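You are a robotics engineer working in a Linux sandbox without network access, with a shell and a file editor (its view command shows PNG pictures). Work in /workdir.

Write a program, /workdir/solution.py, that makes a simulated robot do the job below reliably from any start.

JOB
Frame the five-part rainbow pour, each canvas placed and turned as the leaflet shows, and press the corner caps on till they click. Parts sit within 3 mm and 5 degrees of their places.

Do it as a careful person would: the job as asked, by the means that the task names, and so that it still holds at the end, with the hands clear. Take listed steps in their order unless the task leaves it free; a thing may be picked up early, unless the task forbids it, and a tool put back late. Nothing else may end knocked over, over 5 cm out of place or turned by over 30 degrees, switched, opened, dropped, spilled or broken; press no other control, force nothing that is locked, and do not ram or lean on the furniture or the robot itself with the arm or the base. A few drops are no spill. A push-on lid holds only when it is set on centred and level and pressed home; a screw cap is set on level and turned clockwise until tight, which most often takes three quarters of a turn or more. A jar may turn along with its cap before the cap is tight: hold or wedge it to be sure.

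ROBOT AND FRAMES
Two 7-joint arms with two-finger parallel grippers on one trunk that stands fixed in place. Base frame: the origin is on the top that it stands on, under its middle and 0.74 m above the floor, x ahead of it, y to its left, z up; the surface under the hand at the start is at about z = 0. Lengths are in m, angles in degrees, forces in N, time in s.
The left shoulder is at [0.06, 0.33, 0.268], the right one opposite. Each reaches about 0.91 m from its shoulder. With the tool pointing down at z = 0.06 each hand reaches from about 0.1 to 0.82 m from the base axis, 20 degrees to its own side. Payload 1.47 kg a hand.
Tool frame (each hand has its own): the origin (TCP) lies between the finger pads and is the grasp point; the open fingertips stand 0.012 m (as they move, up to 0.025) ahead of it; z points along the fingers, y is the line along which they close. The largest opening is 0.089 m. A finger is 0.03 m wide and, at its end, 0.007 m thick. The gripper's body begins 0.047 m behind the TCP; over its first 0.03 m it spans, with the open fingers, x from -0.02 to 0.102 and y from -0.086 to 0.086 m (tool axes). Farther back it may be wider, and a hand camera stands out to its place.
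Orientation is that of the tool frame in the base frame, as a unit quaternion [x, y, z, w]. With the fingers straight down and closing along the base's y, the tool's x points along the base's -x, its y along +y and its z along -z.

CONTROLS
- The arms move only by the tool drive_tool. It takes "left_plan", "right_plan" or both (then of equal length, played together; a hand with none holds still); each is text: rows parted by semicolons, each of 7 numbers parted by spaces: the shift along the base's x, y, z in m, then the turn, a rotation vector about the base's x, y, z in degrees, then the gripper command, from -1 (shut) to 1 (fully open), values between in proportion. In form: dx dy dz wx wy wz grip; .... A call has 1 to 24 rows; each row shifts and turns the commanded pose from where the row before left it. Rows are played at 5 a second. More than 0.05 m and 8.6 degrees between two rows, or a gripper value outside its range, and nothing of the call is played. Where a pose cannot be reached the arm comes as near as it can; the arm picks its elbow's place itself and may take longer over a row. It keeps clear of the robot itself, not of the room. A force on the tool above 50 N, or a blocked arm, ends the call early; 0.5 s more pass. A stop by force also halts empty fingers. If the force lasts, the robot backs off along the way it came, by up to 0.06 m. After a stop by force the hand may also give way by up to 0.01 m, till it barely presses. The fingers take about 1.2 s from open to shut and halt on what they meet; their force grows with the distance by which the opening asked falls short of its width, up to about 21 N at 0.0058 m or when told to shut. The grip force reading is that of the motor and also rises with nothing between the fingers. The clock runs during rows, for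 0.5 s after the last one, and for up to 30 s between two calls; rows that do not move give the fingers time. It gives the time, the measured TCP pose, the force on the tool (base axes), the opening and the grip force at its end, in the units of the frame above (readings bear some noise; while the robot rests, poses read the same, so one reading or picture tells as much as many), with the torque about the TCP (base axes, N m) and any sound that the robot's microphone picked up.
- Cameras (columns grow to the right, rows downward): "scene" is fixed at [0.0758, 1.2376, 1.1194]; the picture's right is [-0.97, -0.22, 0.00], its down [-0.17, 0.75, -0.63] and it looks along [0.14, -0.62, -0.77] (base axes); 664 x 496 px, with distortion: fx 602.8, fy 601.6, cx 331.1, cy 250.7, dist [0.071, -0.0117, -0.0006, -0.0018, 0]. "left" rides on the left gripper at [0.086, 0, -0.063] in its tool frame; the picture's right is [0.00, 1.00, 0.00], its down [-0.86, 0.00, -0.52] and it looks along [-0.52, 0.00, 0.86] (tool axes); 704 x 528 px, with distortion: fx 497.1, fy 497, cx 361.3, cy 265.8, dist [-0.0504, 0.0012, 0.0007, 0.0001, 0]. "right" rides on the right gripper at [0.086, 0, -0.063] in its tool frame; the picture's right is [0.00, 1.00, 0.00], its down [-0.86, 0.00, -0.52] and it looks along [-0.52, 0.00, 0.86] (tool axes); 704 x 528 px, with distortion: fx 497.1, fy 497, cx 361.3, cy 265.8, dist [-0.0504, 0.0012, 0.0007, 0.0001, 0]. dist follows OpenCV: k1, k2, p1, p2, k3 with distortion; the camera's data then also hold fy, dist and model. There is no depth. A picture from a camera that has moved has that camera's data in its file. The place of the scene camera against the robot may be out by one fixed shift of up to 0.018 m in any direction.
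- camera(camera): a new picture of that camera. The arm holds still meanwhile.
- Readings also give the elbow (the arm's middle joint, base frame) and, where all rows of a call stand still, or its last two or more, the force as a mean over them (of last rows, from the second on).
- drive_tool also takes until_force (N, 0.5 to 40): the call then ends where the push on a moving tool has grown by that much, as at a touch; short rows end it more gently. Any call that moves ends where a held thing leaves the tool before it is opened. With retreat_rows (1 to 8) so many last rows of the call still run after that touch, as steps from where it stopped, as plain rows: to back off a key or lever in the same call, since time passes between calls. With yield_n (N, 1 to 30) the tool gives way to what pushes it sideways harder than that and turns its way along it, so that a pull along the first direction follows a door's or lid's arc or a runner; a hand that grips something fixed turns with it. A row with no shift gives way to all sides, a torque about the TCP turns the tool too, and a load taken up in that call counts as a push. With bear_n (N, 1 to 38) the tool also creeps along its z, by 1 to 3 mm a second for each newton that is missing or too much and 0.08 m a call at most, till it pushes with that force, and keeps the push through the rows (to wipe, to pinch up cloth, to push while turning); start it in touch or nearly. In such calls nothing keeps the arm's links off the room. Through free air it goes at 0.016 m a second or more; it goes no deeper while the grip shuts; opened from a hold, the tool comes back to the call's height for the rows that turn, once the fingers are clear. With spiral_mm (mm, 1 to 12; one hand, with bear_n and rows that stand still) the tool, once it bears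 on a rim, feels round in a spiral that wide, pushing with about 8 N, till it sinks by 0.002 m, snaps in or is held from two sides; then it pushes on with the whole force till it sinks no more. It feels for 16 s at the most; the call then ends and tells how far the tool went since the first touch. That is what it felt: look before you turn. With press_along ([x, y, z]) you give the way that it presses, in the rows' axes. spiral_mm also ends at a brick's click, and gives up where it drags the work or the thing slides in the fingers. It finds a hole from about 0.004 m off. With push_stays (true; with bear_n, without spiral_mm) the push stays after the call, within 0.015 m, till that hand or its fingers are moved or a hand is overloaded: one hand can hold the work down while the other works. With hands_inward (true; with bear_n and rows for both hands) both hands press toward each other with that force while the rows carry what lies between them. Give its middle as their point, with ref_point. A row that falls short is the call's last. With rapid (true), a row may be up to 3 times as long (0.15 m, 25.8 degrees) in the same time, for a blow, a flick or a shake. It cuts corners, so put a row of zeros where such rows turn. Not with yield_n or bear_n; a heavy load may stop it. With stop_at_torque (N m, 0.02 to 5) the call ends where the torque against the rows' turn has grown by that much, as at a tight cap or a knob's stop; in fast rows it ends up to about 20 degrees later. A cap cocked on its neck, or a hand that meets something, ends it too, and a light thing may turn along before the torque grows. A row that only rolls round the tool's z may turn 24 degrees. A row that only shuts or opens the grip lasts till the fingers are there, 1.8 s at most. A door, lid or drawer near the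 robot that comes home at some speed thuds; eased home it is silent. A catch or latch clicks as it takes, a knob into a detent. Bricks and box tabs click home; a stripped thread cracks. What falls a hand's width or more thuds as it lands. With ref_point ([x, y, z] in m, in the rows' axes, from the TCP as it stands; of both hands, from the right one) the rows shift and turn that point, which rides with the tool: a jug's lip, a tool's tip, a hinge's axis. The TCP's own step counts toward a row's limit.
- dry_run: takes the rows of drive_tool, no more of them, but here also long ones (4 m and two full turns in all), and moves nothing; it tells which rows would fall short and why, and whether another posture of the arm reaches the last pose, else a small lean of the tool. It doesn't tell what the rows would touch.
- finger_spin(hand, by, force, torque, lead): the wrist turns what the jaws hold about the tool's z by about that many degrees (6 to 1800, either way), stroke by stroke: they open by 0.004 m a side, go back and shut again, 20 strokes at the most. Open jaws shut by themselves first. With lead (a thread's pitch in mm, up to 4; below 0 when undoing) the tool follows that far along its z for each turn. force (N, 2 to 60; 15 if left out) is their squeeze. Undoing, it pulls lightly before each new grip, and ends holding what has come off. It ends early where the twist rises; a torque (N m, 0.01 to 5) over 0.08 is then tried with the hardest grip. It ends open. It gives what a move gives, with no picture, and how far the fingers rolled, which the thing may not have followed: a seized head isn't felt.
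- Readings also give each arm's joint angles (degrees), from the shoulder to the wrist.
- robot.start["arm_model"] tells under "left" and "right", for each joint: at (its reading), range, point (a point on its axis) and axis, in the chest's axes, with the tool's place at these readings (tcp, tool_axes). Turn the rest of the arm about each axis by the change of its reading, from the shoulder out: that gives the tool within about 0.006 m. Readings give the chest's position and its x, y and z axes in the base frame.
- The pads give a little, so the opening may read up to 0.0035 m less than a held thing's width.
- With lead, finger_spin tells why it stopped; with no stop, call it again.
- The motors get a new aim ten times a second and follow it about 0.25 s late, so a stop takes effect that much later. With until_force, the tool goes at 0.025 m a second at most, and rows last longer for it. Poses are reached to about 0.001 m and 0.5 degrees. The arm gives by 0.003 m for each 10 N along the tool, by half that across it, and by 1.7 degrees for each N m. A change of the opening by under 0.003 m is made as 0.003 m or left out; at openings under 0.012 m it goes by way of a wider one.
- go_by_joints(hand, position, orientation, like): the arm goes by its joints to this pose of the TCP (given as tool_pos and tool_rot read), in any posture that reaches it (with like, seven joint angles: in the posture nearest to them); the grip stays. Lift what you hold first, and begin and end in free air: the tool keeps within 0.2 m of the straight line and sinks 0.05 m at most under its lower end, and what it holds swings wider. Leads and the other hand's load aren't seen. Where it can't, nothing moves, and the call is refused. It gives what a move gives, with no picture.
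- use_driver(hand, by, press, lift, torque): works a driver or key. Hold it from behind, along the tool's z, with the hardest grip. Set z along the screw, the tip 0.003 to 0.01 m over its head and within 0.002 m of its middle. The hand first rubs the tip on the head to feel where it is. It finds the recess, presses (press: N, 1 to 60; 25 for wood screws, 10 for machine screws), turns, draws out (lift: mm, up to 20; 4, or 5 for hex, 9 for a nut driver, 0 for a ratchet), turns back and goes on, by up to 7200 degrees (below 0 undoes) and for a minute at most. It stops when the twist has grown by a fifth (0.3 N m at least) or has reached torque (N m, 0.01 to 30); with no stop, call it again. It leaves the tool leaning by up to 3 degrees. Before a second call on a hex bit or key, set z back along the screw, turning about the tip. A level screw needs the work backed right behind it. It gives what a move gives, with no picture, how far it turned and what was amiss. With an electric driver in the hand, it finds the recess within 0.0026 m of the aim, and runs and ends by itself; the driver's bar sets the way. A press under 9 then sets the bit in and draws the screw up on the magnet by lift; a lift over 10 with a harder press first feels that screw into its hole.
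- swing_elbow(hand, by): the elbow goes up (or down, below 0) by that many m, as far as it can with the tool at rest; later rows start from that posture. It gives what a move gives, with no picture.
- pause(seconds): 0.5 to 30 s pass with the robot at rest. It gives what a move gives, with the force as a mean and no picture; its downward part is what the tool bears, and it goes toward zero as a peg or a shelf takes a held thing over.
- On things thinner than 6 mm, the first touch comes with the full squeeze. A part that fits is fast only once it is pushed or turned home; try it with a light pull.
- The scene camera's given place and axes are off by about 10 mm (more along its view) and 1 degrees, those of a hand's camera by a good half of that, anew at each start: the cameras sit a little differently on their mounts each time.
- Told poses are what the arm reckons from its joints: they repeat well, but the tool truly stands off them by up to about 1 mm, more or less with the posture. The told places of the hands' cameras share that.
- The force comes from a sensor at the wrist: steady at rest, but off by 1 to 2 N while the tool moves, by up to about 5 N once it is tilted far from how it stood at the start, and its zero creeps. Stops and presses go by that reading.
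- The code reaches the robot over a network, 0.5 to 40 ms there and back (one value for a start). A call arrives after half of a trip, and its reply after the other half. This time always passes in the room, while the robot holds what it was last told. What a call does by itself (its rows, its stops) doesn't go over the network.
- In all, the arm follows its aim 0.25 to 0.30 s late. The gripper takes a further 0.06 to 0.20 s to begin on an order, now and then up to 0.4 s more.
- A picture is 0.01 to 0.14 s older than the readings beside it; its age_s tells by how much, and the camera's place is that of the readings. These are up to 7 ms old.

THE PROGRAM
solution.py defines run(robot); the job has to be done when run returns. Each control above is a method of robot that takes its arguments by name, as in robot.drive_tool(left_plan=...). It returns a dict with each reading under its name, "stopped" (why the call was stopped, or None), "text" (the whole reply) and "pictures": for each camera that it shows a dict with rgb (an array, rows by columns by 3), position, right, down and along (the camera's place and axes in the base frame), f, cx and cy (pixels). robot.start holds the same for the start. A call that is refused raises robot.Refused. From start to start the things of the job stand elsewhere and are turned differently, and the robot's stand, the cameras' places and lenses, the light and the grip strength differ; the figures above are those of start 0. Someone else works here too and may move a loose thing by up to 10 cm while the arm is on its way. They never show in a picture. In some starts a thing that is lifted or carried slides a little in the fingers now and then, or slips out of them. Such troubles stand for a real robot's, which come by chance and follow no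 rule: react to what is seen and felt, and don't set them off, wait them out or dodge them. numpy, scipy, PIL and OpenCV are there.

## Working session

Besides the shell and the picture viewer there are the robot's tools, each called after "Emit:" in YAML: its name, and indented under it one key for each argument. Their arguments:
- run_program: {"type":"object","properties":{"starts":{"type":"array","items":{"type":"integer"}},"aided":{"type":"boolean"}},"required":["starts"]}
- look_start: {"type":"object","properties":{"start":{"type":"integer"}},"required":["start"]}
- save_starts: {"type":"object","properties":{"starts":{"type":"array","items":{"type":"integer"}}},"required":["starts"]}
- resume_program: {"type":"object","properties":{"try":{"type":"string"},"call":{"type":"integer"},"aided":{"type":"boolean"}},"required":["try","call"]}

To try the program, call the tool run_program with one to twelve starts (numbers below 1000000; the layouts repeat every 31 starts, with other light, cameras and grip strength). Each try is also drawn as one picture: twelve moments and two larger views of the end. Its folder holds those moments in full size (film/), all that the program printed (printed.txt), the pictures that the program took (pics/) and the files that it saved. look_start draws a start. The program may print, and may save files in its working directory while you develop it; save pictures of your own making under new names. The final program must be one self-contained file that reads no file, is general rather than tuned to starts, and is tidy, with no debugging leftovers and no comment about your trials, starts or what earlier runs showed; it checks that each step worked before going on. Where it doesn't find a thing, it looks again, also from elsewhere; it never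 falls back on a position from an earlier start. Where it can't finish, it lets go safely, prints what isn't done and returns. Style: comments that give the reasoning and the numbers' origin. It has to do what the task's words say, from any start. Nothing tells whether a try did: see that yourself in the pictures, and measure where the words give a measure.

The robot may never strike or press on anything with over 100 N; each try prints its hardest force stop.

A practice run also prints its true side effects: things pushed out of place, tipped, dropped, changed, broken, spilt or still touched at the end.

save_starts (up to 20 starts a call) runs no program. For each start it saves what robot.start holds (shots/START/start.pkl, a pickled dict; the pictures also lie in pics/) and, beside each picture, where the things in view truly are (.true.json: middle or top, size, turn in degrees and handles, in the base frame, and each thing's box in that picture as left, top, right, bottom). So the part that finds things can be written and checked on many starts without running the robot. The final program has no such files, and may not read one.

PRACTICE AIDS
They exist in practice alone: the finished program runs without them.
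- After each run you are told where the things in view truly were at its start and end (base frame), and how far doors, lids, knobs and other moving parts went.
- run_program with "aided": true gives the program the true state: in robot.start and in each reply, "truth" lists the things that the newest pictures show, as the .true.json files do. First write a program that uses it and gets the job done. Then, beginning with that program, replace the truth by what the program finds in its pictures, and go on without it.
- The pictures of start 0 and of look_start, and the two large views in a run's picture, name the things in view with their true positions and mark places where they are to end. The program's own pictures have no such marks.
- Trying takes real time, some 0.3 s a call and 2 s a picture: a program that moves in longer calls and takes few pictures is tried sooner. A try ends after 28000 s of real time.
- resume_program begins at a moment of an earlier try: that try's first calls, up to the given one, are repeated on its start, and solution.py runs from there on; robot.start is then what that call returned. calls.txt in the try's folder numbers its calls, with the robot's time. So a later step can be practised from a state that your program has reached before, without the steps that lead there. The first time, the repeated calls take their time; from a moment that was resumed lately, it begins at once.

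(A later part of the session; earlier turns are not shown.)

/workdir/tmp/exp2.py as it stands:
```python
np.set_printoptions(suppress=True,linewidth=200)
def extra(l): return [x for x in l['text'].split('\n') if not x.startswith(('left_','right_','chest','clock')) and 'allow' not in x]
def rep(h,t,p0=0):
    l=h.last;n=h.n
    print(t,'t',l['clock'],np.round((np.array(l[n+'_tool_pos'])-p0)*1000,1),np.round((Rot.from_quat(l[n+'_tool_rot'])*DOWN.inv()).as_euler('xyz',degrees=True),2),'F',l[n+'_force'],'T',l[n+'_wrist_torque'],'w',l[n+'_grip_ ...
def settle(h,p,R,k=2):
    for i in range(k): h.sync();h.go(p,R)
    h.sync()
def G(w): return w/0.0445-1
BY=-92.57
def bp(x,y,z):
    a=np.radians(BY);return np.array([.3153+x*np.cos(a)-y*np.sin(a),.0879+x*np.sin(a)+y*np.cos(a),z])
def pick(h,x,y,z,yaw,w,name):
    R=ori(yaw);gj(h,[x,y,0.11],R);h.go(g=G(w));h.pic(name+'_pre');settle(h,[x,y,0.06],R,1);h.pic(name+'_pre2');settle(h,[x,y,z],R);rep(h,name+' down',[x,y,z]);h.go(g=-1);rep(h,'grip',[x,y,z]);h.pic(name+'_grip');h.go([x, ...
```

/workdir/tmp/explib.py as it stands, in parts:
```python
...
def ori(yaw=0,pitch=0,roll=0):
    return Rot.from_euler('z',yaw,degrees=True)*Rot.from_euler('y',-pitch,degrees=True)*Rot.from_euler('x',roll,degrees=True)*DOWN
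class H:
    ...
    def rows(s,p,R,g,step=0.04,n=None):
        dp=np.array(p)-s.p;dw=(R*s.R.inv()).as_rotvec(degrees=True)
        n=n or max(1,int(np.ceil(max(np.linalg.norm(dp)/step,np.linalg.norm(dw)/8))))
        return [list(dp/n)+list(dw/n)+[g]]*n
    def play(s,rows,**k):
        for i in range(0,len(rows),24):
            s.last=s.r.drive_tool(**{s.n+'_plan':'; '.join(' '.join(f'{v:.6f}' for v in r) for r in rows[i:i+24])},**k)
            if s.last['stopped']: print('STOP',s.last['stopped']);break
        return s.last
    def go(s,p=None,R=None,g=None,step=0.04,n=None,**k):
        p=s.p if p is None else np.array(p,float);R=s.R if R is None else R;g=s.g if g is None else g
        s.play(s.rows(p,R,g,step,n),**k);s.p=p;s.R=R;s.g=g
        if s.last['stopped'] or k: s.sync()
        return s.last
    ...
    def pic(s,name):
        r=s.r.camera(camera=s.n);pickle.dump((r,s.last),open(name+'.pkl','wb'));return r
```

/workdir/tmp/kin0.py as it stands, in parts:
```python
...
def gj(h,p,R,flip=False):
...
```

```bash
cd /workdir; head -32 runs/006_start2/printed.txt | grep -v '^STOP' | cut -c1-230
```

```text
gj 2.7s [-0.6  0.1 -0.3] [-0.   0.2 -0.2] [ -19.  -43.   -6.  149.   -4.   74. -112.] [ 0.8 -0.1 -0.6  0.1 -0.5  0.   0.6] None []
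gj 7.4s [ 0.4  0.5 -0.4] [-0.3 -0.   0. ] [ -8. -22.  -6. 160.  -3.  42.  44.] [ 0.2  0.2 -0.5  0.   0.2 -0.1 -0.3] None []
yellow down t 11.1 [-0.5 -0.4 -1. ] [   0.41    0.05 -125.49] F [0.3, 0.0, 0.3] T [0.0, 0.04, -0.01] w 0.0699 0.2 []
grip t 13.2 [-0.2 -0.4  0.5] [   0.41    0.05 -125.49] F [-0.6, 0.2, 3.1] T [0.05, -0.08, 0.02] w 0.038 25.2 []
lift t 15.6 [353.1 396.5 110.6] [   0.46   -0.11 -125.49] F [0.1, 0.0, 0.3] T [-0.01, 0.02, 0.0] w 0.038 24.5 []
gj 1.6s [-0.4 -0.4  0.5] [-0.1  0.1  0. ] [ 26. -20.   9. 158.   5.  42.  28.] [-0.8 -0.1  0.9 -0.   0.7  0.1 -0.4] None []
canvas 2.5,0 t 22.7 [ 0.5  0.2 45. ] [ -0.01   0.23 177.48] F [0.0, -0.2, 0.9] T [0.04, 0.01, 0.01] w 0.038 25.4 []
canvas 1.6,0 t 27.4 [ 0.3 -0.2 45.1] [ -0.11  -0.35 177.37] F [0.1, 0.2, 0.7] T [0.02, 0.02, 0.01] w 0.038 25.6 []
canvas 0.9,0 t 31.9 [ 0.4  0.2 45.2] [ -0.34  -0.01 177.36] F [-0.3, 0.1, 0.2] T [-0.03, -0.05, 0.0] w 0.038 25.4 []
canvas -0.9,0 t 36.5 [-0.2  0.2 44.8] [  0.35  -0.11 177.36] F [0.0, -0.5, 0.4] T [0.07, 0.02, 0.0] w 0.038 24.8 []
canvas -1.6,0 t 41.0 [-0.6 -0.1 45. ] [ -0.34  -0.01 177.94] F [-0.1, 0.4, 0.5] T [-0.06, 0.04, -0.01] w 0.038 25.3 []
canvas 0,1.6 t 45.6 [ 0.4 -0.3 45. ] [ -0.35   0.11 177.36] F [0.2, -0.1, 0.1] T [-0.01, 0.01, 0.01] w 0.038 24.9 []
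canvas 0,-1.6 t 50.2 [ 0.  -0.8 45. ] [  0.11   0.35 177.37] F [0.0, -0.3, 0.3] T [0.03, 0.06, 0.0] w 0.038 24.9 []
canvas 0,0 t 55.0 [ 0.5 -0.  44.9] [  0.11   0.46 177.94] F [0.3, 0.4, 0.6] T [-0.04, 0.04, -0.01] w 0.038 25.4 []
gj 3.2s [-0.7  0.1  0.5] [-0.  -0.3 -0.1] [-29. -34.  -6. 152.  -4.  62. -92.] [ 1.8 -0.4 -1.9  0.2 -1.   0.   0.6] None []
gj 60.7s [ 0.6 -0.8  0.7] [0.2 0.1 0.2] [ 46.  26.   3. 102.  -2.  52. -40.] [-1.8 -0.1  1.9  0.2 -0.9 -0.2  0.3] None []
long down t 68.4 [-0.3 -0.1 -0.1] [ -0.08   0.08 -89.92] F [0.1, -0.3, 0.2] T [0.05, 0.01, -0.01] w 0.0395 0.0 []
grip t 70.0 [ 0.1 -0.6 -0.3] [  0.16  -0.32 -90.41] F [0.1, -0.4, -0.2] T [0.03, 0.0, 0.0] w 0.0181 28.0 []
lift t 72.3 [435.2  99.6 109.4] [  0.16  -0.32 -90.41] F [0.0, -0.3, -1.0] T [0.04, 0.0, -0.01] w 0.0181 28.2 []
gj 1.0s [-0.6 -0.1  0.4] [0.1 0.1 0.1] [ 39.  19.  13. 112.  -6.  49. -32.] [-0.8 -0.1  0.8  0.1 -0.1  0.  -0.1] None []
hov t 75.1 [ 0.5  0.1 -0.2] [  0.17  -0.32 -92.92] F [0.3, 0.0, -0.9] T [-0.01, 0.04, -0.01] w 0.0181 28.6 []
small t 75.9 [ 0.6 -0.1 -0.5] [ -0.16  -0.   -92.43] F [-0.2, -0.3, -0.7] T [0.03, -0.03, -0.01] w 0.0181 27.7 []
small t 76.7 [ 0.6 -0.1 -0.5] [ -0.16  -0.   -92.43] F [-0.4, -0.3, -0.5] T [0.04, -0.05, -0.01] w 0.0181 27.7 []
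small t 77.5 [ 0.6 -0.1 -0.5] [ -0.16  -0.   -92.43] F [-0.1, -0.6, -0.8] T [0.07, -0.01, -0.01] w 0.0181 28.1 []
```

```bash
cd /workdir; grep -v '^STOP' runs/006_start2/printed.txt | sed -n 25,29p | cut -c1-200; cat > tmp/pk.py <<'E'
import pickle,cv2,sys,numpy as np
D=sys.argv[1];cols=int(sys.argv[2]);sc=float(sys.argv[3]);ims=[]
for n in sys.argv[4:]:
    r,l=pickle.load(open(f'{D}/{n}.pkl','rb'))
    im=cv2.resize(list(r['pictures'].values())[0]['rgb'][...,::-1],None,fx=sc,fy=sc,interpolation=cv2.INTER_AREA);cv2.putText(im,n,(3,14),0,0.5,(255,0,255),1);ims.append(im)
while len(ims)%cols: ims.append(ims[0]*0)
cv2.imwrite('/workdir/tmp/a.png',np.vstack([np.hstack(ims[i:i+cols]) for i in range(0,len(ims),cols)]))
E
python3 tmp/pk.py runs/006_start2 4 0.65 yellow_pre yellow_pre2 yellow_grip yellow_hov yellow_done long_pre long_hov long_done
```

```text
small t 78.2 [ 0.6 -0.1 -0.5] [ -0.16  -0.   -92.43] F [-0.2, -0.4, -0.7] T [0.04, -0.04, -0.01] w 0.0181 27.9 []
still t 79.2 [ 0.6 -0.1 -0.5] [ -0.16  -0.   -92.43] F [-0.3, -0.6, -0.7] T [0.07, -0.04, -0.01] w 0.0181 27.9 []
still t 80.2 [ 0.6 -0.1 -0.5] [ -0.16  -0.   -92.43] F [-0.2, -0.5, -0.6] T [0.07, -0.03, -0.01] w 0.0181 27.6 []
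long 2,0 t 85.0 [ 0.2  0.4 67. ] [ -0.08  -0.24 -92.43] F [-0.3, -0.2, -1.0] T [0.04, -0.05, -0.02] w 0.0181 27.8 []
long 1.3,0 t 90.9 [-0.1  0.2 63.3] [  0.07   0.41 -92.75] F [0.5, -0.5, -0.8] T [0.04, -0.01, 0.08] w 0.0181 27.9 []
```

View /workdir/tmp/a.png

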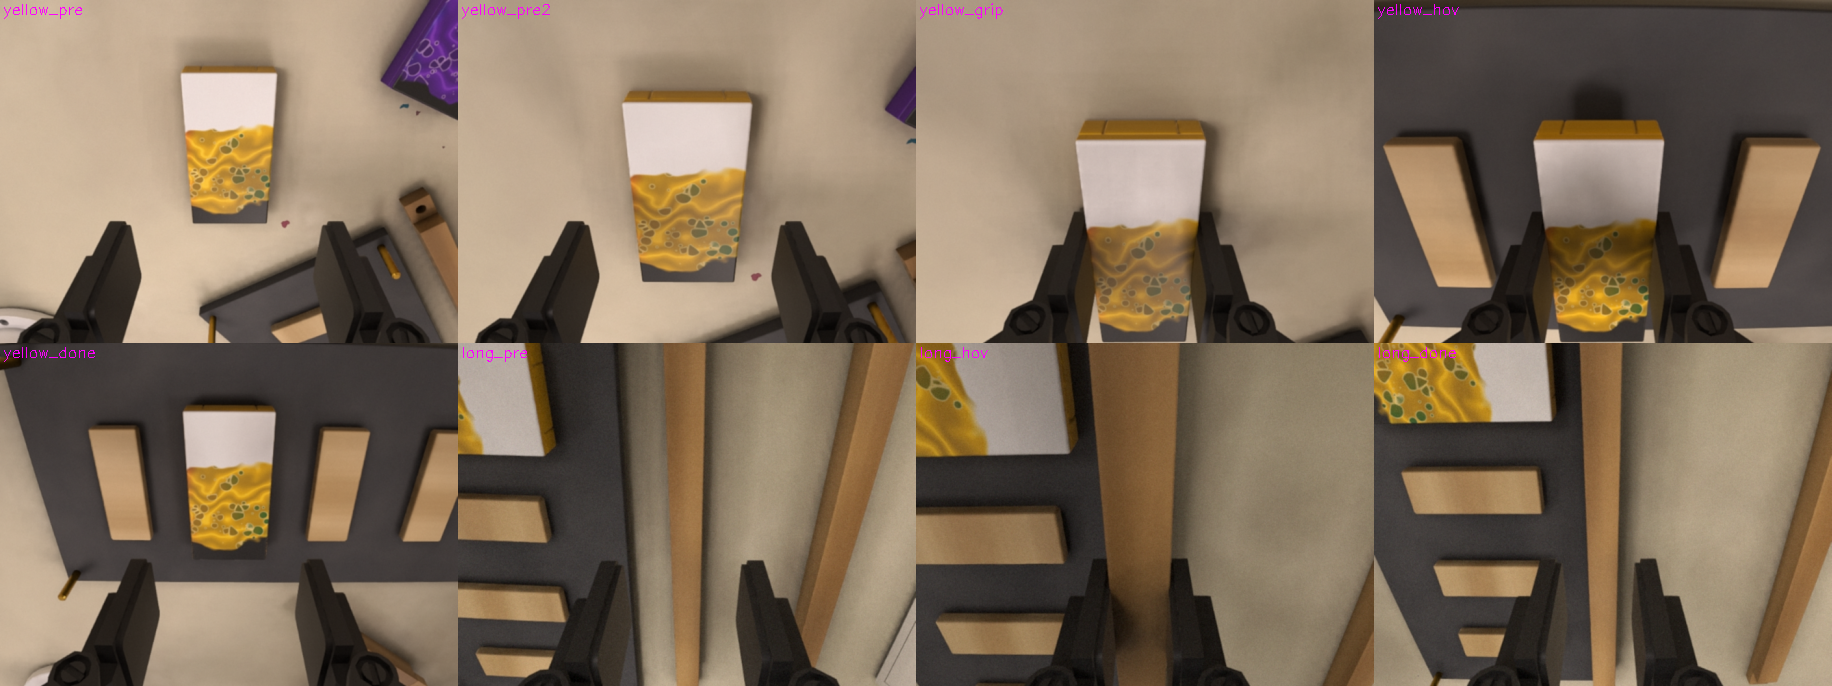

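```bash
cd /workdir
cat tmp/explib.py tmp/kin0.py tmp/exp2.py > solution.py; cat >> solution.py <<'E'
a=np.arctan2(0.5172,0.8559)
M=np.array([[0,1,0],[-np.cos(a),0,-np.sin(a)],[-np.sin(a),0,np.cos(a)]]).T
def rp(h,t,p0):
    p=h.r.camera(camera=h.n)['pictures'][h.n];R=Rot.from_matrix(np.array([p['right'],p['down'],p['along']]).T@M.T)
    print(t,'cmd',np.round((h.p-p0)*1000,1),'err',np.round((h.last[h.n+'_tool_pos']-h.p)*1000,1),np.round((R*h.R.inv()).as_rotvec(degrees=True),2),h.last[h.n+'_joint angles'])
def mv(h,p,R,n,**k):
    h.play(h.rows(p,R,h.g,n=n),**k);h.p=np.array(p);h.R=R
def run(robot):
    R=H(robot,'right');L=H(robot,'left');gj(L,[.3,.5,.2],ori(120))
    p=bp(0,.075,.085);Z=np.array([0,0,.001]);X=np.array([.001,0,0])
    gj(R,p+20*Z,ori(BY));R.p=p+20*Z;R.R=ori(BY);rp(R,'gj',p)
    mv(R,R.p,R.R,2);rp(R,'still',p)
    mv(R,p,R.R,2);rp(R,'down',p)
    for i in range(5):
        mv(R,p+10*Z,R.R,1);mv(R,p+.2*i*X,ori(BY+.05*i),2);rp(R,f'cyc{i}',p)
    for i in (3,2,1,0):
        mv(R,p+10*Z,R.R,1);mv(R,p+.2*i*X,ori(BY+.05*i),2);rp(R,f'cyc{i}',p)
    mv(R,p+10*Z,R.R,2);rp(R,'up',p)
    for i in range(4): mv(R,R.p-2*Z,R.R,1);rp(R,'2mm',p)
    for i in range(8): mv(R,R.p+.3*X,R.R,1);rp(R,'.3x',p)
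    for i in range(6): mv(R,R.p-.4*X,R.R,1);rp(R,'-.4x',p)
    for i in (1,2,3,4,5,6,5,4,3,2,1,0): mv(R,R.p,ori(BY+.15*i),1);rp(R,f'yaw{i}',p)
    for i in range(3): mv(R,R.p-4*Z,R.R,4,until_force=5);rp(R,'uf slow',p)
    for i in range(2): mv(R,R.p-8*Z,R.R,2,until_force=5);rp(R,'uf fast',p)
E
```

```text
(no output)
```

Emit:
run_program:
  starts: [2]
  aided: true

```text
start 2: the program ran to its end; ended at 54 s after 106 calls; force stops 0; side effects: none; picture: runs/007_start2/film.png
truly, at the start (base frame, m): frame backboard middle [0.316, 0.088, 0.02], turned -93.0 degrees; red mini canvas middle [0.459, -0.406, 0.008], turned -90.0 degrees; yellow mini canvas middle [0.353, 0.397, 0.008], turned -36.0 degrees; green mini canvas middle [0.288, -0.259, 0.008], turned 41.0 degrees; blue mini canvas middle [0.425, 0.53, 0.008], turned -94.0 degrees; purple mini canvas middle [0.503, 0.387, 0.008], turned -58.0 degrees; long frame rail middle [0.435, 0.1, 0.01], turned -90.0 degrees; short frame rail middle [0.262, 0.561, 0.01], turned -159.0 degrees; long frame rail middle [0.526, 0.067, 0.01], turned -90.0 degrees; short frame rail middle [0.144, 0.035, 0.01], turned 49.0 degrees; corner cap middle [0.368, -0.184, 0.008], turned 107.0 degrees; corner cap middle [0.616, -0.218, 0.008], turned 159.0 degrees; corner cap middle [0.035, -0.116, 0.008], turned -90.0 degrees; corner cap middle [0.516, -0.208, 0.008], turned 79.0 degrees; frame leaflet middle [0.697, 0.119, 0.133], turned -89.0 degrees
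truly, at the end (base frame, m): frame backboard middle [0.316, 0.088, 0.02], turned -93.0 degrees; red mini canvas middle [0.459, -0.406, 0.008], turned -90.0 degrees; yellow mini canvas middle [0.353, 0.397, 0.008], turned -36.0 degrees; green mini canvas middle [0.288, -0.259, 0.008], turned 41.0 degrees; purple mini canvas middle [0.503, 0.387, 0.008], turned -58.0 degrees; long frame rail middle [0.435, 0.1, 0.01], turned -90.0 degrees; short frame rail middle [0.262, 0.561, 0.01], turned -159.0 degrees; long frame rail middle [0.526, 0.067, 0.01], turned -90.0 degrees; short frame rail middle [0.144, 0.035, 0.01], turned 49.0 degrees; corner cap middle [0.368, -0.184, 0.008], turned 107.0 degrees; corner cap middle [0.616, -0.218, 0.008], turned 159.0 degrees; corner cap middle [0.035, -0.116, 0.008], turned -90.0 degrees; frame leaflet middle [0.697, 0.119, 0.133], turned -89.0 degrees
112.8, -7.2, 45.4, -31.0]
-.4x cmd [2. 0. 2.] err [ 0.3  0.4 -0.2] [ 0.05  0.   -0.18] [38.7, 22.5, 13.5, 112.8, -7.2, 45.4, -31.0]
-.4x cmd [1.6 0.  2. ] err [-0.1 -0.3 -0.2] [ 0.05  0.01 -0.15] [38.7, 22.4, 13.5, 113.1, -7.2, 45.3, -31.0]
-.4x cmd [1.2 0.  2. ] err [ 0.3 -0.3 -0.2] [ 0.04  0.01 -0.15] [38.7, 22.4, 13.5, 113.1, -7.2, 45.3, -31.0]
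-.4x cmd [0.8 0.  2. ] err [ 0.2  0.6 -0.3] [ 0.06  0.   -0.15] [38.8, 22.4, 13.5, 113.0, -7.2, 45.4, -30.9]
-.4x cmd [0.4 0.  2. ] err [-0.3  0.1 -0.4] [ 0.07  0.01 -0.17] [38.8, 22.3, 13.6, 113.2, -7.2, 45.3, -30.9]
-.4x cmd [0. 0. 2.] err [ 0.1 -0.  -0.4] [ 0.06  0.01 -0.18] [38.8, 22.3, 13.5, 113.2, -7.2, 45.3, -30.9]
yaw1 cmd [0. 0. 2.] err [ 0.1 -0.  -0.4] [ 0.07  0.01 -0.32] [38.8, 22.3, 13.5, 113.2, -7.2, 45.3, -30.9]
yaw2 cmd [0. 0. 2.] err [ 0.1 -0.  -0.4] [ 0.04 -0.01  0.04] [38.7, 22.3, 13.6, 113.2, -7.2, 45.3, -31.3]
yaw3 cmd [0. 0. 2.] err [ 0.1 -0.  -0.4] [ 0.04 -0.01 -0.12] [38.7, 22.3, 13.6, 113.2, -7.2, 45.3, -31.3]
yaw4 cmd [0. 0. 2.] err [ 0.1 -0.  -0.4] [ 0.04 -0.01 -0.27] [38.7, 22.3, 13.6, 113.2, -7.2, 45.3, -31.3]
yaw5 cmd [0. 0. 2.] err [ 0.1 -0.  -0.4] [0.06 0.01 0.08] [38.6, 22.3, 13.7, 113.2, -7.3, 45.3, -31.8]
yaw6 cmd [0. 0. 2.] err [ 0.1 -0.  -0.5] [ 0.06  0.01 -0.07] [38.6, 22.3, 13.7, 113.2, -7.3, 45.3, -31.8]
yaw5 cmd [0. 0. 2.] err [ 0.1 -0.  -0.4] [0.06 0.01 0.07] [38.6, 22.3, 13.7, 113.2, -7.3, 45.3, -31.8]
yaw4 cmd [0. 0. 2.] err [ 0.1 -0.  -0.4] [0.06 0.01 0.23] [38.6, 22.3, 13.7, 113.2, -7.3, 45.3, -31.8]
yaw3 cmd [0. 0. 2.] err [ 0.2 -0.  -0.5] [ 0.04  0.01 -0.1 ] [38.7, 22.3, 13.6, 113.2, -7.2, 45.3, -31.3]
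yaw2 cmd [0. 0. 2.] err [ 0.1 -0.  -0.5] [0.05 0.01 0.05] [38.7, 22.3, 13.6, 113.2, -7.2, 45.3, -31.3]
yaw1 cmd [0. 0. 2.] err [ 0.1 -0.  -0.5] [0.04 0.01 0.2 ] [38.7, 22.3, 13.6, 113.2, -7.2, 45.3, -31.3]
yaw0 cmd [0. 0. 2.] err [ 0.2 -0.1 -0.5] [ 0.07  0.02 -0.19] [38.8, 22.3, 13.6, 113.3, -7.2, 45.2, -30.8]
uf slow cmd [ 0.  0. -2.] err [ 0.4 -0.3  0.2] [ 0.04  0.01 -0.15] [38.8, 22.6, 13.5, 113.3, -7.3, 44.8, -30.8]
uf slow cmd [ 0.  0. -6.] err [ 0.6 -0.  -0.3] [ 0.03  0.02 -0.19] [38.8, 23.2, 13.4, 113.4, -7.5, 44.3, -30.6]
uf slow cmd [  0.   0. -10.] err [-0.  -0.5 -0.2] [ 0.05  0.01 -0.18] [38.9, 23.4, 13.4, 113.7, -7.7, 43.7, -30.5]
uf fast cmd [  0.   0. -18.] err [-0.1 -0.3 -0.1] [ 0.04  0.02 -0.17] [39.0, 24.4, 13.2, 113.9, -8.0, 42.6, -30.3]
uf fast cmd [  0.   0. -26.] err [-0.1 -0.3 -0.5] [ 0.03  0.01 -0.16] [39.1, 25.3, 13.0, 114.1, -8.4, 41.5, -30.0]
```

```bash
cd /workdir; head -28 runs/007_start2/printed.txt | cut -c1-230
```

```text
gj 2.1s [-0.3  0.2 -0.1] [-0.3  0.   0.1] [-29. -34.  -6. 152.  -4.  62. -92.] [ 1.5  0.  -1.5 -0.  -0.8  0.1  0.6] None []
gj 5.0s [ 0.2  0.3 -0.2] [-0.1  0.1 -0.2] [ 40.  20.  12. 113.  -6.  48. -32.] [-0.6  0.2  0.7 -0.2 -0.4  0.2  0.5] None []
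gj cmd [ 0.  0. 20.] err [ 0.2  0.3 -0.2] [-0.04  0.08 -0.25] [39.4, 20.5, 13.0, 112.3, -6.1, 48.0, -31.5]
still cmd [ 0.  0. 20.] err [ 0.2  0.1 -0. ] [-0.01  0.04 -0.16] [39.5, 20.4, 12.9, 112.4, -6.0, 47.9, -31.6]
down cmd [0. 0. 0.] err [-0.6 -0.1 -0.4] [-0.03  0.05 -0.14] [39.6, 22.4, 12.7, 113.3, -6.8, 45.1, -31.1]
cyc0 cmd [0. 0. 0.] err [ 0.3  0.2 -0.6] [-0.01  0.04 -0.15] [39.5, 22.5, 12.7, 113.2, -6.9, 45.1, -31.1]
cyc1 cmd [0.2 0.  0. ] err [ 0.4 -0.   0. ] [-0.02  0.05 -0.2 ] [39.4, 22.4, 12.8, 113.2, -6.9, 45.2, -31.1]
cyc2 cmd [0.4 0.  0. ] err [-0.1  0.5  0. ] [-0.01  0.04 -0.26] [39.4, 22.5, 12.9, 113.1, -6.9, 45.2, -31.0]
cyc3 cmd [0.6 0.  0. ] err [ 0.2  0.1 -0.2] [0.03 0.01 0.19] [39.2, 22.5, 13.1, 113.1, -7.0, 45.1, -31.5]
cyc4 cmd [0.8 0.  0. ] err [-0.  -0.2 -0.2] [ 0.05 -0.01  0.15] [39.1, 22.5, 13.1, 113.2, -7.1, 45.0, -31.5]
cyc3 cmd [0.6 0.  0. ] err [-0.  -0.1 -0.2] [0.04 0.   0.2 ] [39.0, 22.5, 13.2, 113.3, -7.1, 45.1, -31.5]
cyc2 cmd [0.4 0.  0. ] err [ 0.4 -0.3  0.6] [ 0.02 -0.02  0.22] [38.9, 22.4, 13.3, 113.2, -7.1, 45.1, -31.4]
cyc1 cmd [0.2 0.  0. ] err [-0.  -0.1 -0.1] [ 0.01 -0.01  0.26] [38.9, 22.4, 13.4, 113.3, -7.2, 45.1, -31.3]
cyc0 cmd [0. 0. 0.] err [ 0.3 -0.1 -0.1] [ 0.05 -0.01 -0.18] [38.9, 22.5, 13.4, 113.3, -7.2, 45.0, -30.8]
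up cmd [ 0.  0. 10.] err [-0.  -0.1  0.5] [ 0.07  0.   -0.16] [38.7, 21.3, 13.7, 113.0, -6.8, 46.4, -31.1]
2mm cmd [0. 0. 8.] err [ 0.2 -0.3  0. ] [ 0.03  0.02 -0.16] [38.7, 21.6, 13.6, 113.0, -6.9, 46.2, -31.0]
2mm cmd [0. 0. 6.] err [-0.1 -0.4  0. ] [ 0.01  0.02 -0.18] [38.7, 21.8, 13.6, 113.1, -7.0, 45.9, -31.0]
2mm cmd [0. 0. 4.] err [-0.  -0.   0.1] [ 0.04 -0.   -0.17] [38.8, 22.0, 13.6, 113.2, -7.1, 45.6, -30.9]
2mm cmd [0. 0. 2.] err [ 0.3 -0.1 -0.2] [ 0.05  0.02 -0.16] [38.8, 22.3, 13.5, 113.2, -7.2, 45.3, -30.9]
.3x cmd [0.3 0.  2. ] err [-0.  -0.1 -0.1] [ 0.05  0.02 -0.16] [38.8, 22.2, 13.5, 113.2, -7.2, 45.3, -30.9]
.3x cmd [0.6 0.  2. ] err [-0.3 -0.1 -0.1] [ 0.05  0.02 -0.16] [38.8, 22.2, 13.5, 113.2, -7.2, 45.3, -30.9]
.3x cmd [0.9 0.  2. ] err [-0.3  0.2 -0.1] [ 0.06  0.01 -0.16] [38.8, 22.3, 13.5, 113.1, -7.2, 45.3, -30.9]
.3x cmd [1.2 0.  2. ] err [-0.2  0.5 -0.3] [ 0.05  0.02 -0.17] [38.8, 22.4, 13.5, 113.0, -7.2, 45.4, -30.9]
.3x cmd [1.5 0.  2. ] err [ 0.2 -0.5 -0.3] [ 0.06  0.01 -0.16] [38.7, 22.4, 13.5, 113.1, -7.2, 45.3, -31.0]
.3x cmd [1.8 0.  2. ] err [-0.2 -0.4 -0.3] [ 0.06  0.01 -0.15] [38.7, 22.4, 13.5, 113.1, -7.2, 45.4, -31.0]
.3x cmd [2.1 0.  2. ] err [-0.5 -0.4 -0.3] [ 0.06  0.01 -0.15] [38.7, 22.4, 13.5, 113.1, -7.2, 45.4, -31.0]
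.3x cmd [2.4 0.  2. ] err [-0.1  0.4 -0.2] [ 0.05  0.   -0.18] [38.7, 22.5, 13.5, 112.8, -7.2, 45.4, -31.0]
-.4x cmd [2. 0. 2.] err [ 0.3  0.4 -0.2] [ 0.05  0.   -0.18] [38.7, 22.5, 13.5, 112.8, -7.2, 45.4, -31.0]
```

```bash
cd /workdir
cat tmp/explib.py tmp/kin0.py tmp/exp2.py > solution.py; cat > tmp/exp3.py <<'E'
def mv(h,p,R=None,n=None,**k):
    R=h.R if R is None else R
    h.play(h.rows(p,R,h.g,n=n),**k);h.p=np.array(p,float);h.R=R
def GJ(h,p,R):
    gj(h,p,R);h.p=np.array(p,float);h.R=R
def pick(h,x,y,z,yaw,w,name,gs=(-1,)):
    R=ori(yaw);GJ(h,[x,y,0.11],R);h.go(g=G(w));mv(h,[x,y,0.06]);h.pic(name+'_pre');mv(h,[x,y,z],n=2);rep(h,name+' down',[x,y,z])
    for g in gs: h.go(g=g);rep(h,'grip',[x,y,z])
    mv(h,[x,y,0.11]);h.go(n=3);rep(h,'lift');h.pic(name+'_lift')
def back(h,p,O):
    mv(h,h.p+[0,0,p[2]+.01-h.last[h.n+'_tool_pos'][2]],n=3)
    h.last=h.r.go_by_joints(hand=h.n,position=[float(x) for x in p],orientation=[float(x) for x in O.as_quat()],like=h.last[h.n+'_joint angles']);h.p=p;h.R=O
E
cat tmp/exp3.py >> solution.py; cat >> solution.py <<'E'
def run(robot):
    L=H(robot,'left');R=H(robot,'right')
    gj(R,[0.3,-0.45,0.25],ori(-90))
    pick(L,.3528,.397,.027,-35.52+90+180,0.07,'yellow',(G(.048),))
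    O=ori(BY+90+180);p=bp(-.068,0,.05);GJ(L,p+[0,0,.06],O);mv(L,p);L.pic('yellow_hov')
    for dx,dy in((3,0),(2,0),(1,0),(-1,0),(-2,0),(0,2),(0,-2),(0,3),(0,0)):
        p=bp(-.068+dx/1000,dy/1000,.050);back(L,p,O);mv(L,p-[0,0,.016],n=5,until_force=1.5);L.go(n=2);rep(L,f'canvas {dx},{dy}',p*[1,1,0])
    L.pic('yellow_in');L.go(g=G(.056));mv(L,p+[0,0,.08]);L.pic('yellow_done')
    gj(L,[.3,.5,.2],ori(120))
    pick(R,.4346,.0996,.030,-90.03,0.04,'long')
    O=ori(BY);p=bp(0,.075,.075);GJ(R,p+[0,0,.04],O)
    for dx,dy,dw,b in((0,1.5,0,4),(-1.5,0,.4,4),(1.5,-1,-.4,8),(0,1,0.4,2)):
        p=bp(dx/1000,.075+dy/1000,.072);back(R,p,ori(BY+dw));rep(R,'pre',p*[1,1,0]);mv(R,p,n=3,bear_n=b,spiral_mm=3);rep(R,f'long {dx},{dy}',bp(0,.075,0));R.pic(f'long_in{dx}{b}')
    R.go(g=G(.024));mv(R,p+[0,0,.08]);R.pic('long_done')
    pick(R,.1432,.0352,.030,48.78+180,0.04,'short')
    O=ori(BY+90+180);p=bp(.186,0,.075);GJ(R,p+[0,0,.04],O);p=bp(.186,0,.064);mv(R,p);R.pic('short_hov')
    mv(R,p,n=3,bear_n=4,spiral_mm=3);rep(R,'short',p*[1,1,0]);R.pic('short_in');R.go(g=G(.024));mv(R,p+[0,0,.08]);R.pic('short_done')
    pick(R,.368,-.1839,.0275,-60,0.04,'cap')
    O=ori(-45);p=bp(.186,.075,.072);GJ(R,p+[0,0,.04],O);mv(R,p+[0,0,.015]);R.pic('cap_hov2');mv(R,p);R.pic('cap_hov')
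    for dx,dy in((2,0),(1,0),(-1,0),(-2,0),(0,1),(0,-1),(0,0)):
        p=bp(.186+dx/1000,.075+dy/1000,.070);back(R,p,O);mv(R,p-[0,0,.014],n=7,until_force=2);R.go(n=2);rep(R,f'cap {dx},{dy}',p*[1,1,0])
    R.pic('cap_in')
    for b in (5,15,25,38): mv(R,R.p,n=3,bear_n=b,**({'spiral_mm':3} if b==5 else {}));rep(R,f'press {b}',p*[1,1,0])
    R.pic('cap_in2');R.go(g=G(.03));mv(R,R.p+[0,0,.04]);R.pic('cap_done');mv(R,R.p+[0,0,.04])
    O=ori(BY+90);p=bp(0,0,.038);GJ(R,p+[0,0,.07],O);R.go(g=G(.04));mv(R,p);R.go(g=-1);rep(R,'block');mv(R,p+[0,0,.006]);R.go(n=3);rep(R,'board lift');mv(R,p+[-.07,0,.006],n=6);R.go(n=3);rep(R,'moved');R.pic('board_held');mv(R,p+[-.07,0,0]);R.go(g=G(.04));mv(R,R.p+[0,0,.1]);R.pic('end')
E
```

```text
(no output)
```

Emit:
run_program:
  starts: [2]
  aided: true

```text
start 2: the program ran to its end; ended at 221 s after 165 calls; force stops 1, the hardest at 52 N; side effects: none; picture: runs/008_start2/film.png
truly, at the start (base frame, m): frame backboard middle [0.316, 0.088, 0.02], turned -93.0 degrees; red mini canvas middle [0.459, -0.406, 0.008], turned -90.0 degrees; yellow mini canvas middle [0.353, 0.397, 0.008], turned -36.0 degrees; green mini canvas middle [0.288, -0.259, 0.008], turned 41.0 degrees; blue mini canvas middle [0.425, 0.53, 0.008], turned -94.0 degrees; purple mini canvas middle [0.503, 0.387, 0.008], turned -58.0 degrees; long frame rail middle [0.435, 0.1, 0.01], turned -90.0 degrees; short frame rail middle [0.262, 0.561, 0.01], turned -159.0 degrees; long frame rail middle [0.526, 0.067, 0.01], turned -90.0 degrees; short frame rail middle [0.144, 0.035, 0.01], turned 49.0 degrees; corner cap middle [0.368, -0.184, 0.008], turned 107.0 degrees; corner cap middle [0.616, -0.218, 0.008], turned 159.0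 degrees; corner cap middle [0.035, -0.116, 0.008], turned -90.0 degrees; corner cap middle [0.516, -0.208, 0.008], turned 79.0 degrees; frame leaflet middle [0.697, 0.119, 0.133], turned -89.0 degrees
truly, at the end (base frame, m): frame backboard middle [0.307, 0.088, 0.02], turned -95.0 degrees; red mini canvas middle [0.459, -0.406, 0.008], turned -90.0 degrees; yellow mini canvas middle [0.312, 0.156, 0.019], turned -94.0 degrees; green mini canvas middle [0.288, -0.259, 0.008], turned 41.0 degrees; purple mini canvas middle [0.503, 0.387, 0.008], turned -58.0 degrees; long frame rail middle [0.435, 0.086, 0.01], turned -93.0 degrees; short frame rail middle [0.262, 0.561, 0.01], turned -159.0 degrees; long frame rail middle [0.526, 0.067, 0.01], turned -90.0 degrees; short frame rail middle [0.298, -0.087, 0.02], turned -6.0 degrees; corner cap middle [0.407, -0.106, 0.009], turned 44.0 degrees; corner cap middle [0.616, -0.218, 0.008], turned 159.0 degrees; corner cap middle [0.035, -0.116, 0.008], turned -90.0 degrees; corner cap middle [0.516, -0.208, 0.008], turned 79.0 degrees; frame leaflet middle [0.697, 0.119, 0.133], turned -89.0 degrees
T [0.06, 0.01, 0.01] w 0.0156 28.1 []
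STOP stopped in row 4 (right hand): the force on the tool changed by as much as was asked; the commanded pose now lies on the row's line, as far along as the tool got
cap 0,1 t 174.4 [ 0.3  0.1 65.8] [ -0.04   0.11 -45.13] F [-0.2, 0.0, 0.4] T [0.0, -0.04, 0.0] w 0.0156 27.9 []
STOP stopped in row 4 (right hand): the force on the tool changed by as much as was asked; the commanded pose now lies on the row's line, as far along as the tool got
cap 0,-1 t 178.7 [ 0.1  0.7 66. ] [ -0.04   0.11 -45.03] F [0.1, -0.3, 0.0] T [0.02, 0.01, 0.0] w 0.0156 27.9 []
STOP stopped in row 4 (right hand): the force on the tool changed by as much as was asked; the commanded pose now lies on the row's line, as far along as the tool got
cap 0,0 t 183.0 [ 0.  -0.4 65.9] [ -0.15   0.06 -45.13] F [0.6, -0.2, 0.4] T [0.01, 0.09, -0.01] w 0.0156 28.3 []
press 5 t 200.2 [ 4.  -1.4 64.2] [ -0.21  -0.09 -44.31] F [-0.9, 0.8, 3.9] T [0.01, 0.06, -0.03] w 0.0156 28.4 ['the right tool went since the first touch: [0.0042, -0.0013, -0.0017]']
press 15 t 201.4 [ 5.3 -1.5 64.2] [ -0.4    0.08 -44.77] F [-3.4, -2.3, 14.8] T [-0.04, 0.25, 0.01] w 0.0156 27.5 []
press 25 t 202.6 [ 6.9 -0.8 63.7] [ -0.41   0.08 -44.67] F [-4.1, -3.9, 24.4] T [-0.16, 0.56, 0.03] w 0.0156 28.6 []
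STOP stopped in row 3 (right hand): the force on the tool passed its limit at 52 N (the readings are from after the stop); the commanded pose is now the measured one
press 38 t 203.8 [ 6.1 -1.  53.8] [ -0.3    0.12 -44.67] F [-1.0, 0.0, 3.6] T [0.03, 0.05, -0.01] w 0.0156 27.7 ['stops so far: 1, the hardest at 52 N', 'stopped in row 3 (right hand): the force on the tool passed its limit at 52 N (the readings are from after the stop); the commanded pose is now the measured one']
gj 1.2s [-0.5  0.  -0. ] [0.  0.  0.3] [  47.   13.   12.  122.   -4.   45. -116.] [ 0.9 -0.1 -0.9  0.1  0.3 -0.1 -0.5] None ['stops so far: 1, the hardest at 52 N']
block t 212.2 [316.6  89.4  43.2] [ 0.23  0.01 -2.64] F [-0.9, -2.6, 12.0] T [-0.05, 0.02, -0.1] w 0.0 21.8 ['stops so far: 1, the hardest at 52 N']
STOP stopped in row 1 (right hand): the held thing left the tool; the commanded pose is now the measured one
board lift t 214.2 [315.   88.2  43.6] [-0.01  0.23 -2.64] F [0.1, -0.3, 0.6] T [0.04, 0.0, -0.01] w 0.0 16.0 ['stops so far: 1, the hardest at 52 N']
moved t 217.2 [245.   88.4  43.6] [-0.01  0.23 -2.64] F [0.3, -0.3, 0.0] T [0.03, 0.03, 0.0] w 0.0 15.0 ['stops so far: 1, the hardest at 52 N']
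```

```bash
cd /workdir; grep -v '^STOP stopped in row\|^gj' runs/008_start2/printed.txt | head -34 | cut -c1-400
```

```text
yellow down t 10.5 [-0.1  0.3  0.2] [  -0.     -0.26 -125.74] F [-0.3, -0.1, 0.2] T [0.02, -0.04, -0.01] w 0.0699 0.1 []
grip t 11.7 [-0.3  0.1  0.1] [  -0.     -0.26 -125.74] F [-0.5, -0.2, 0.7] T [0.0, -0.04, 0.01] w 0.0485 1.0 []
lift t 14.0 [352.3 396.8 110. ] [  -0.     -0.26 -125.74] F [0.2, -0.2, 0.3] T [0.03, 0.04, -0.01] w 0.0485 1.0 []
canvas 3,0 t 20.6 [-0.2  0.1 45.5] [  0.    -0.11 177.25] F [-0.1, -0.1, 0.3] T [0.02, -0.02, 0.0] w 0.0485 1.6 []
canvas 2,0 t 25.0 [ 0.1 -0.3 43.1] [  0.    -0.11 177.25] F [0.0, 0.0, -0.4] T [0.01, 0.0, 0.01] w 0.0488 1.3 []
canvas 1,0 t 29.5 [ 0.1  0.2 40.6] [  0.    -0.11 177.25] F [-0.1, -0.3, 0.0] T [0.04, -0.01, -0.01] w 0.0485 0.9 []
canvas -1,0 t 34.1 [-0.2 -0.  40.4] [  0.    -0.11 177.25] F [0.3, -0.1, 0.0] T [-0.01, 0.04, 0.0] w 0.0485 1.4 []
canvas -2,0 t 38.6 [-0.4 -0.3 40.4] [  0.    -0.11 177.25] F [-0.2, -0.4, 0.3] T [0.02, -0.01, 0.0] w 0.0485 1.1 []
canvas 0,2 t 43.0 [ 0.2 -0.  41.7] [  0.    -0.11 177.14] F [-0.2, -0.3, -0.5] T [0.05, -0.02, 0.01] w 0.0485 1.7 []
canvas 0,-2 t 47.4 [ 0.3 -0.1 41.5] [  0.    -0.11 177.25] F [-0.3, -0.3, -0.1] T [0.04, -0.03, 0.0] w 0.0485 1.2 []
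canvas 0,3 t 52.0 [-0.1 -0.4 39.8] [ -0.11  -0.12 177.25] F [-0.4, 0.7, -0.3] T [-0.07, -0.03, 0.02] w 0.0485 1.1 []
canvas 0,0 t 56.4 [ 0.8 -0.2 41.2] [ -0.11  -0.12 177.25] F [-0.4, 0.7, -0.1] T [-0.08, -0.04, 0.02] w 0.0485 0.7 []
long down t 67.4 [ 0.   0.3 -0.1] [  0.16   0.   -90.  ] F [-0.1, -0.1, 0.3] T [0.02, -0.02, 0.0] w 0.0401 0.0 []
grip t 68.8 [-0.1  0.3 -0.5] [  0.16   0.   -90.  ] F [-0.1, -0.4, 0.1] T [0.05, 0.01, 0.0] w 0.0181 28.0 []
lift t 71.1 [434.7  99.5 110.2] [  0.16   0.   -90.  ] F [-0.1, -0.3, -1.1] T [0.03, -0.01, -0.02] w 0.0181 28.2 []
pre t 74.0 [ 0.3  0.1 71.9] [ -0.08  -0.08 -92.43] F [0.0, 0.2, -0.9] T [-0.04, 0.0, 0.0] w 0.0181 28.2 []
long 0,1.5 t 78.7 [ 1.3  1.8 54.7] [ -0.1   -3.08 -92.27] F [0.2, 1.0, 0.3] T [0.03, 0.01, -0.02] w 0.0181 27.8 ['the right tool went since the first touch: [-0.0003, 0.0011, -0.0132]', 'stopped in row 3 (right hand): it sank and bears again, or is held from two sides; the commanded pose is now the measured one']
pre t 80.7 [-0.3 -0.5 72.1] [ -0.08  -0.08 -92.27] F [0.1, -0.2, -0.5] T [0.04, 0.0, -0.01] w 0.0181 28.1 []
long -1.5,0 t 88.9 [ 2.4  1.2 54.1] [ -0.42  -3.74 -92.18] F [0.1, 0.7, 0.5] T [0.05, -0.02, -0.01] w 0.0181 27.9 ['the right tool went since the first touch: [0.0019, -0.001, -0.0138]', 'stopped in row 3 (right hand): it sank and bears again, or is held from two sides; the commanded pose is now the measured one']
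pre t 91.0 [ 0.3 -0.3 71.6] [ -0.     0.16 -92.92] F [0.2, -0.3, -1.3] T [0.05, 0.01, 0.0] w 0.0181 28.1 []
long 1.5,-1 t 110.2 [-5.1 -4.8 36.2] [ -0.16  -0.   -93.49] F [-1.3, -6.3, 9.9] T [-0.08, 0.08, 0.21] w 0.0181 27.7 ['the right tool went since the first touch: [-0.0044, -0.0037, -0.0037]']
pre t 112.2 [ 0.2  0.3 72.4] [ -0.24   0.08 -91.94] F [0.0, -0.1, -1.0] T [0.01, -0.01, 0.0] w 0.0181 28.2 []
long 0,1 t 121.2 [ 3.8  1.2 50.9] [ -0.39   4.04 -91.8 ] F [0.1, 0.0, 0.2] T [0.03, -0.01, 0.02] w 0.0181 27.5 ['the right tool went since the first touch: [0.0026, 0.0005, -0.0135]', 'stopped in row 3 (right hand): it sank and bears again, or is held from two sides; the commanded pose is now the measured one']
short down t 128.5 [ 0.2 -0.2 -0.2] [   0.1    -0.05 -131.23] F [0.0, -0.6, 0.1] T [0.08, 0.0, 0.0] w 0.0405 0.1 []
grip t 129.9 [ 0.2 -0.4 -0.3] [   0.1    -0.05 -131.23] F [0.0, -0.7, 0.2] T [0.03, 0.03, 0.01] w 0.0181 27.8 []
lift t 132.1 [143.   34.5 109.9] [   0.1    -0.05 -131.23] F [0.3, -0.4, -0.5] T [0.07, 0.05, 0.01] w 0.0181 27.9 []
short t 137.6 [-0.2 -0.1 58.3] [ -0.51  -3.11 177.83] F [0.3, -0.2, -0.3] T [0.03, 0.05, -0.01] w 0.0181 28.2 ['the right tool went since the first touch: [-0.0002, -0.0005, -0.0072]', 'stopped in row 3 (right hand): it sank and bears again, or is held from two sides; the commanded pose is now the measured one']
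cap down t 146.3 [ 0.  -0.3 -0.4] [ -0.06   0.1  -59.9 ] F [-0.3, -0.2, -0.1] T [0.03, -0.05, 0.0] w 0.0401 0.1 []
grip t 147.9 [-0.1 -0.4 -0.1] [ -0.06   0.1  -59.9 ] F [0.1, -0.2, -0.2] T [0.03, 0.01, 0.0] w 0.0156 27.8 []
lift t 150.2 [ 368.2 -183.7  110.4] [ -0.06   0.1  -59.9 ] F [0.1, -0.2, -0.4] T [0.03, 0.02, -0.01] w 0.0156 27.9 []
cap 2,0 t 157.2 [ 0.1 -0.  66.3] [ -0.15   0.06 -45.13] F [0.1, -0.3, 0.1] T [0.05, 0.0, 0.0] w 0.0156 27.9 []
cap 1,0 t 161.5 [ 0.6 -0.  66.3] [ -0.04   0.11 -45.03] F [0.1, -0.2, 0.2] T [0.03, 0.01, 0.0] w 0.0156 27.2 []
cap -1,0 t 165.9 [-0.2  0.4 66. ] [ -0.04   0.11 -45.13] F [0.3, 0.1, -0.1] T [-0.01, 0.05, 0.0] w 0.0156 28.2 []
cap -2,0 t 170.1 [ 0.2 -0.1 66.1] [ -0.15   0.06 -45.03] F [0.2, -0.3, 0.4] T [0.06, 0.01, 0.01] w 0.0156 28.1 []
```

```bash
cd /workdir
python3 tmp/pk.py runs/008_start2 4 0.6 yellow_hov yellow_in short_pre short_hov cap_pre cap_hov2 cap_hov end
```

```text
(no output)
```

View /workdir/tmp/a.png

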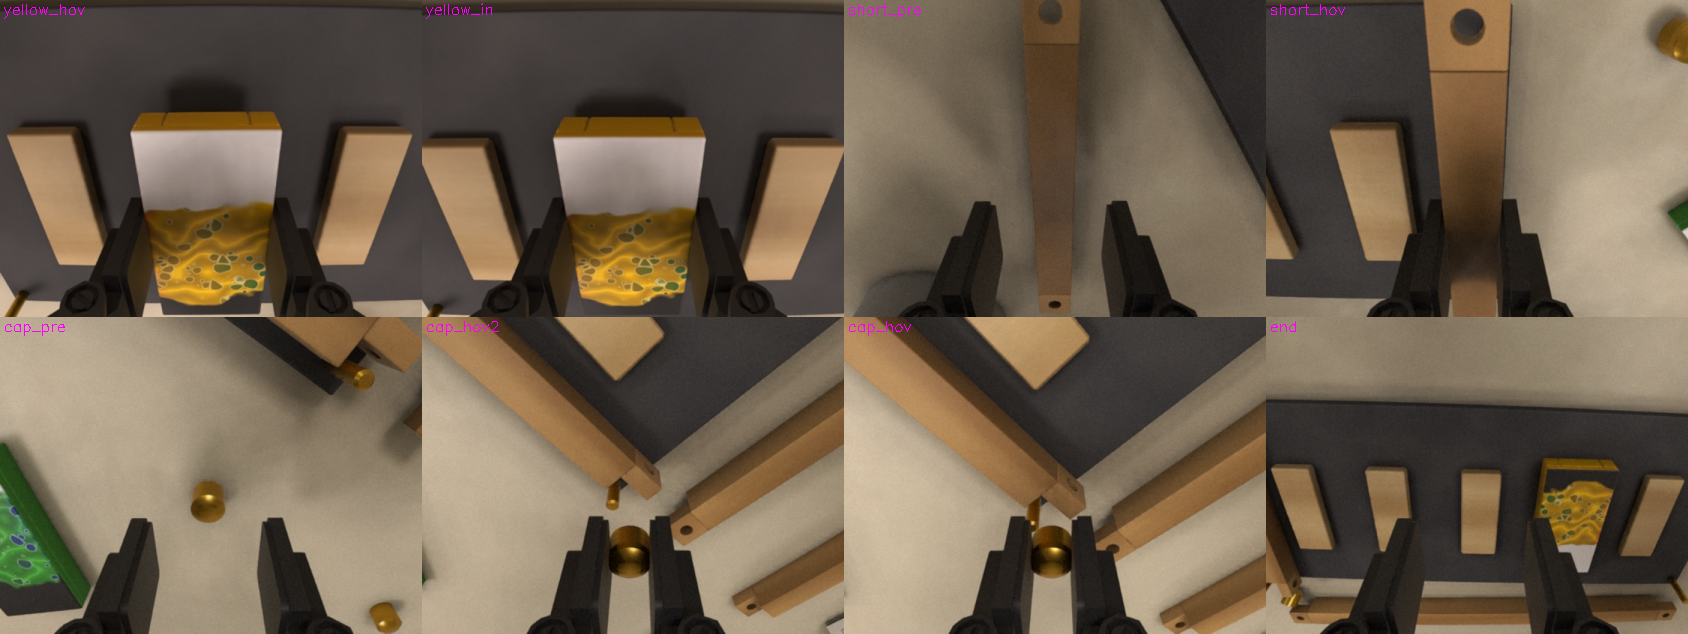

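```bash
cd /workdir; cat tmp/explib.py tmp/kin0.py tmp/exp2.py tmp/exp3.py > solution.py; cat >> solution.py <<'E'
def run(robot):
    L=H(robot,'left');R=H(robot,'right')
    gj(L,[.3,.5,.2],ori(120))
    pick(R,.1432,.0352,.030,48.78+180,0.04,'short')
    GJ(R,[.3,-.5,.1],ori(-120));mv(R,[.3,-.5,.030],n=4);R.go(g=G(.04));mv(R,[.3,-.5,.12])
    O=ori(BY+90);p=bp(0,0,.038);GJ(R,p+[0,0,.07],O);R.go(g=G(.04));mv(R,p);R.go(g=-1);rep(R,'block');mv(R,p+[0,0,.006]);R.go(n=3);rep(R,'board lift');mv(R,p+[-.1,-.03,.006],ori(BY+90+10),n=6);R.go(n=3);rep(R,'moved');R.pic('board_held');mv(R,R.p-[0,0,.006]);R.go(g=G(.04));mv(R,R.p+[0,0,.06]);R.pic('end')
    R.go(g=-1)
    def touch(x,y,z,name):
        GJ(R,[x,y,.09],O);mv(R,[x,y,z+.03]);mv(R,[x,y,z+.02],n=10,until_force=4);R.go(n=2);rep(R,name)
        for i in range(2): mv(R,R.p-[0,0,.002]);R.go(n=2);rep(R,name)
        mv(R,R.p+[0,0,.06])
    c=p+[-.1,-.03,0]
    touch(c[0],c[1],.019,'block');touch(c[0]+.06,c[1],.0105,'board');touch(.38,-.05,0,'table')
E
```

```text
(no output)
```

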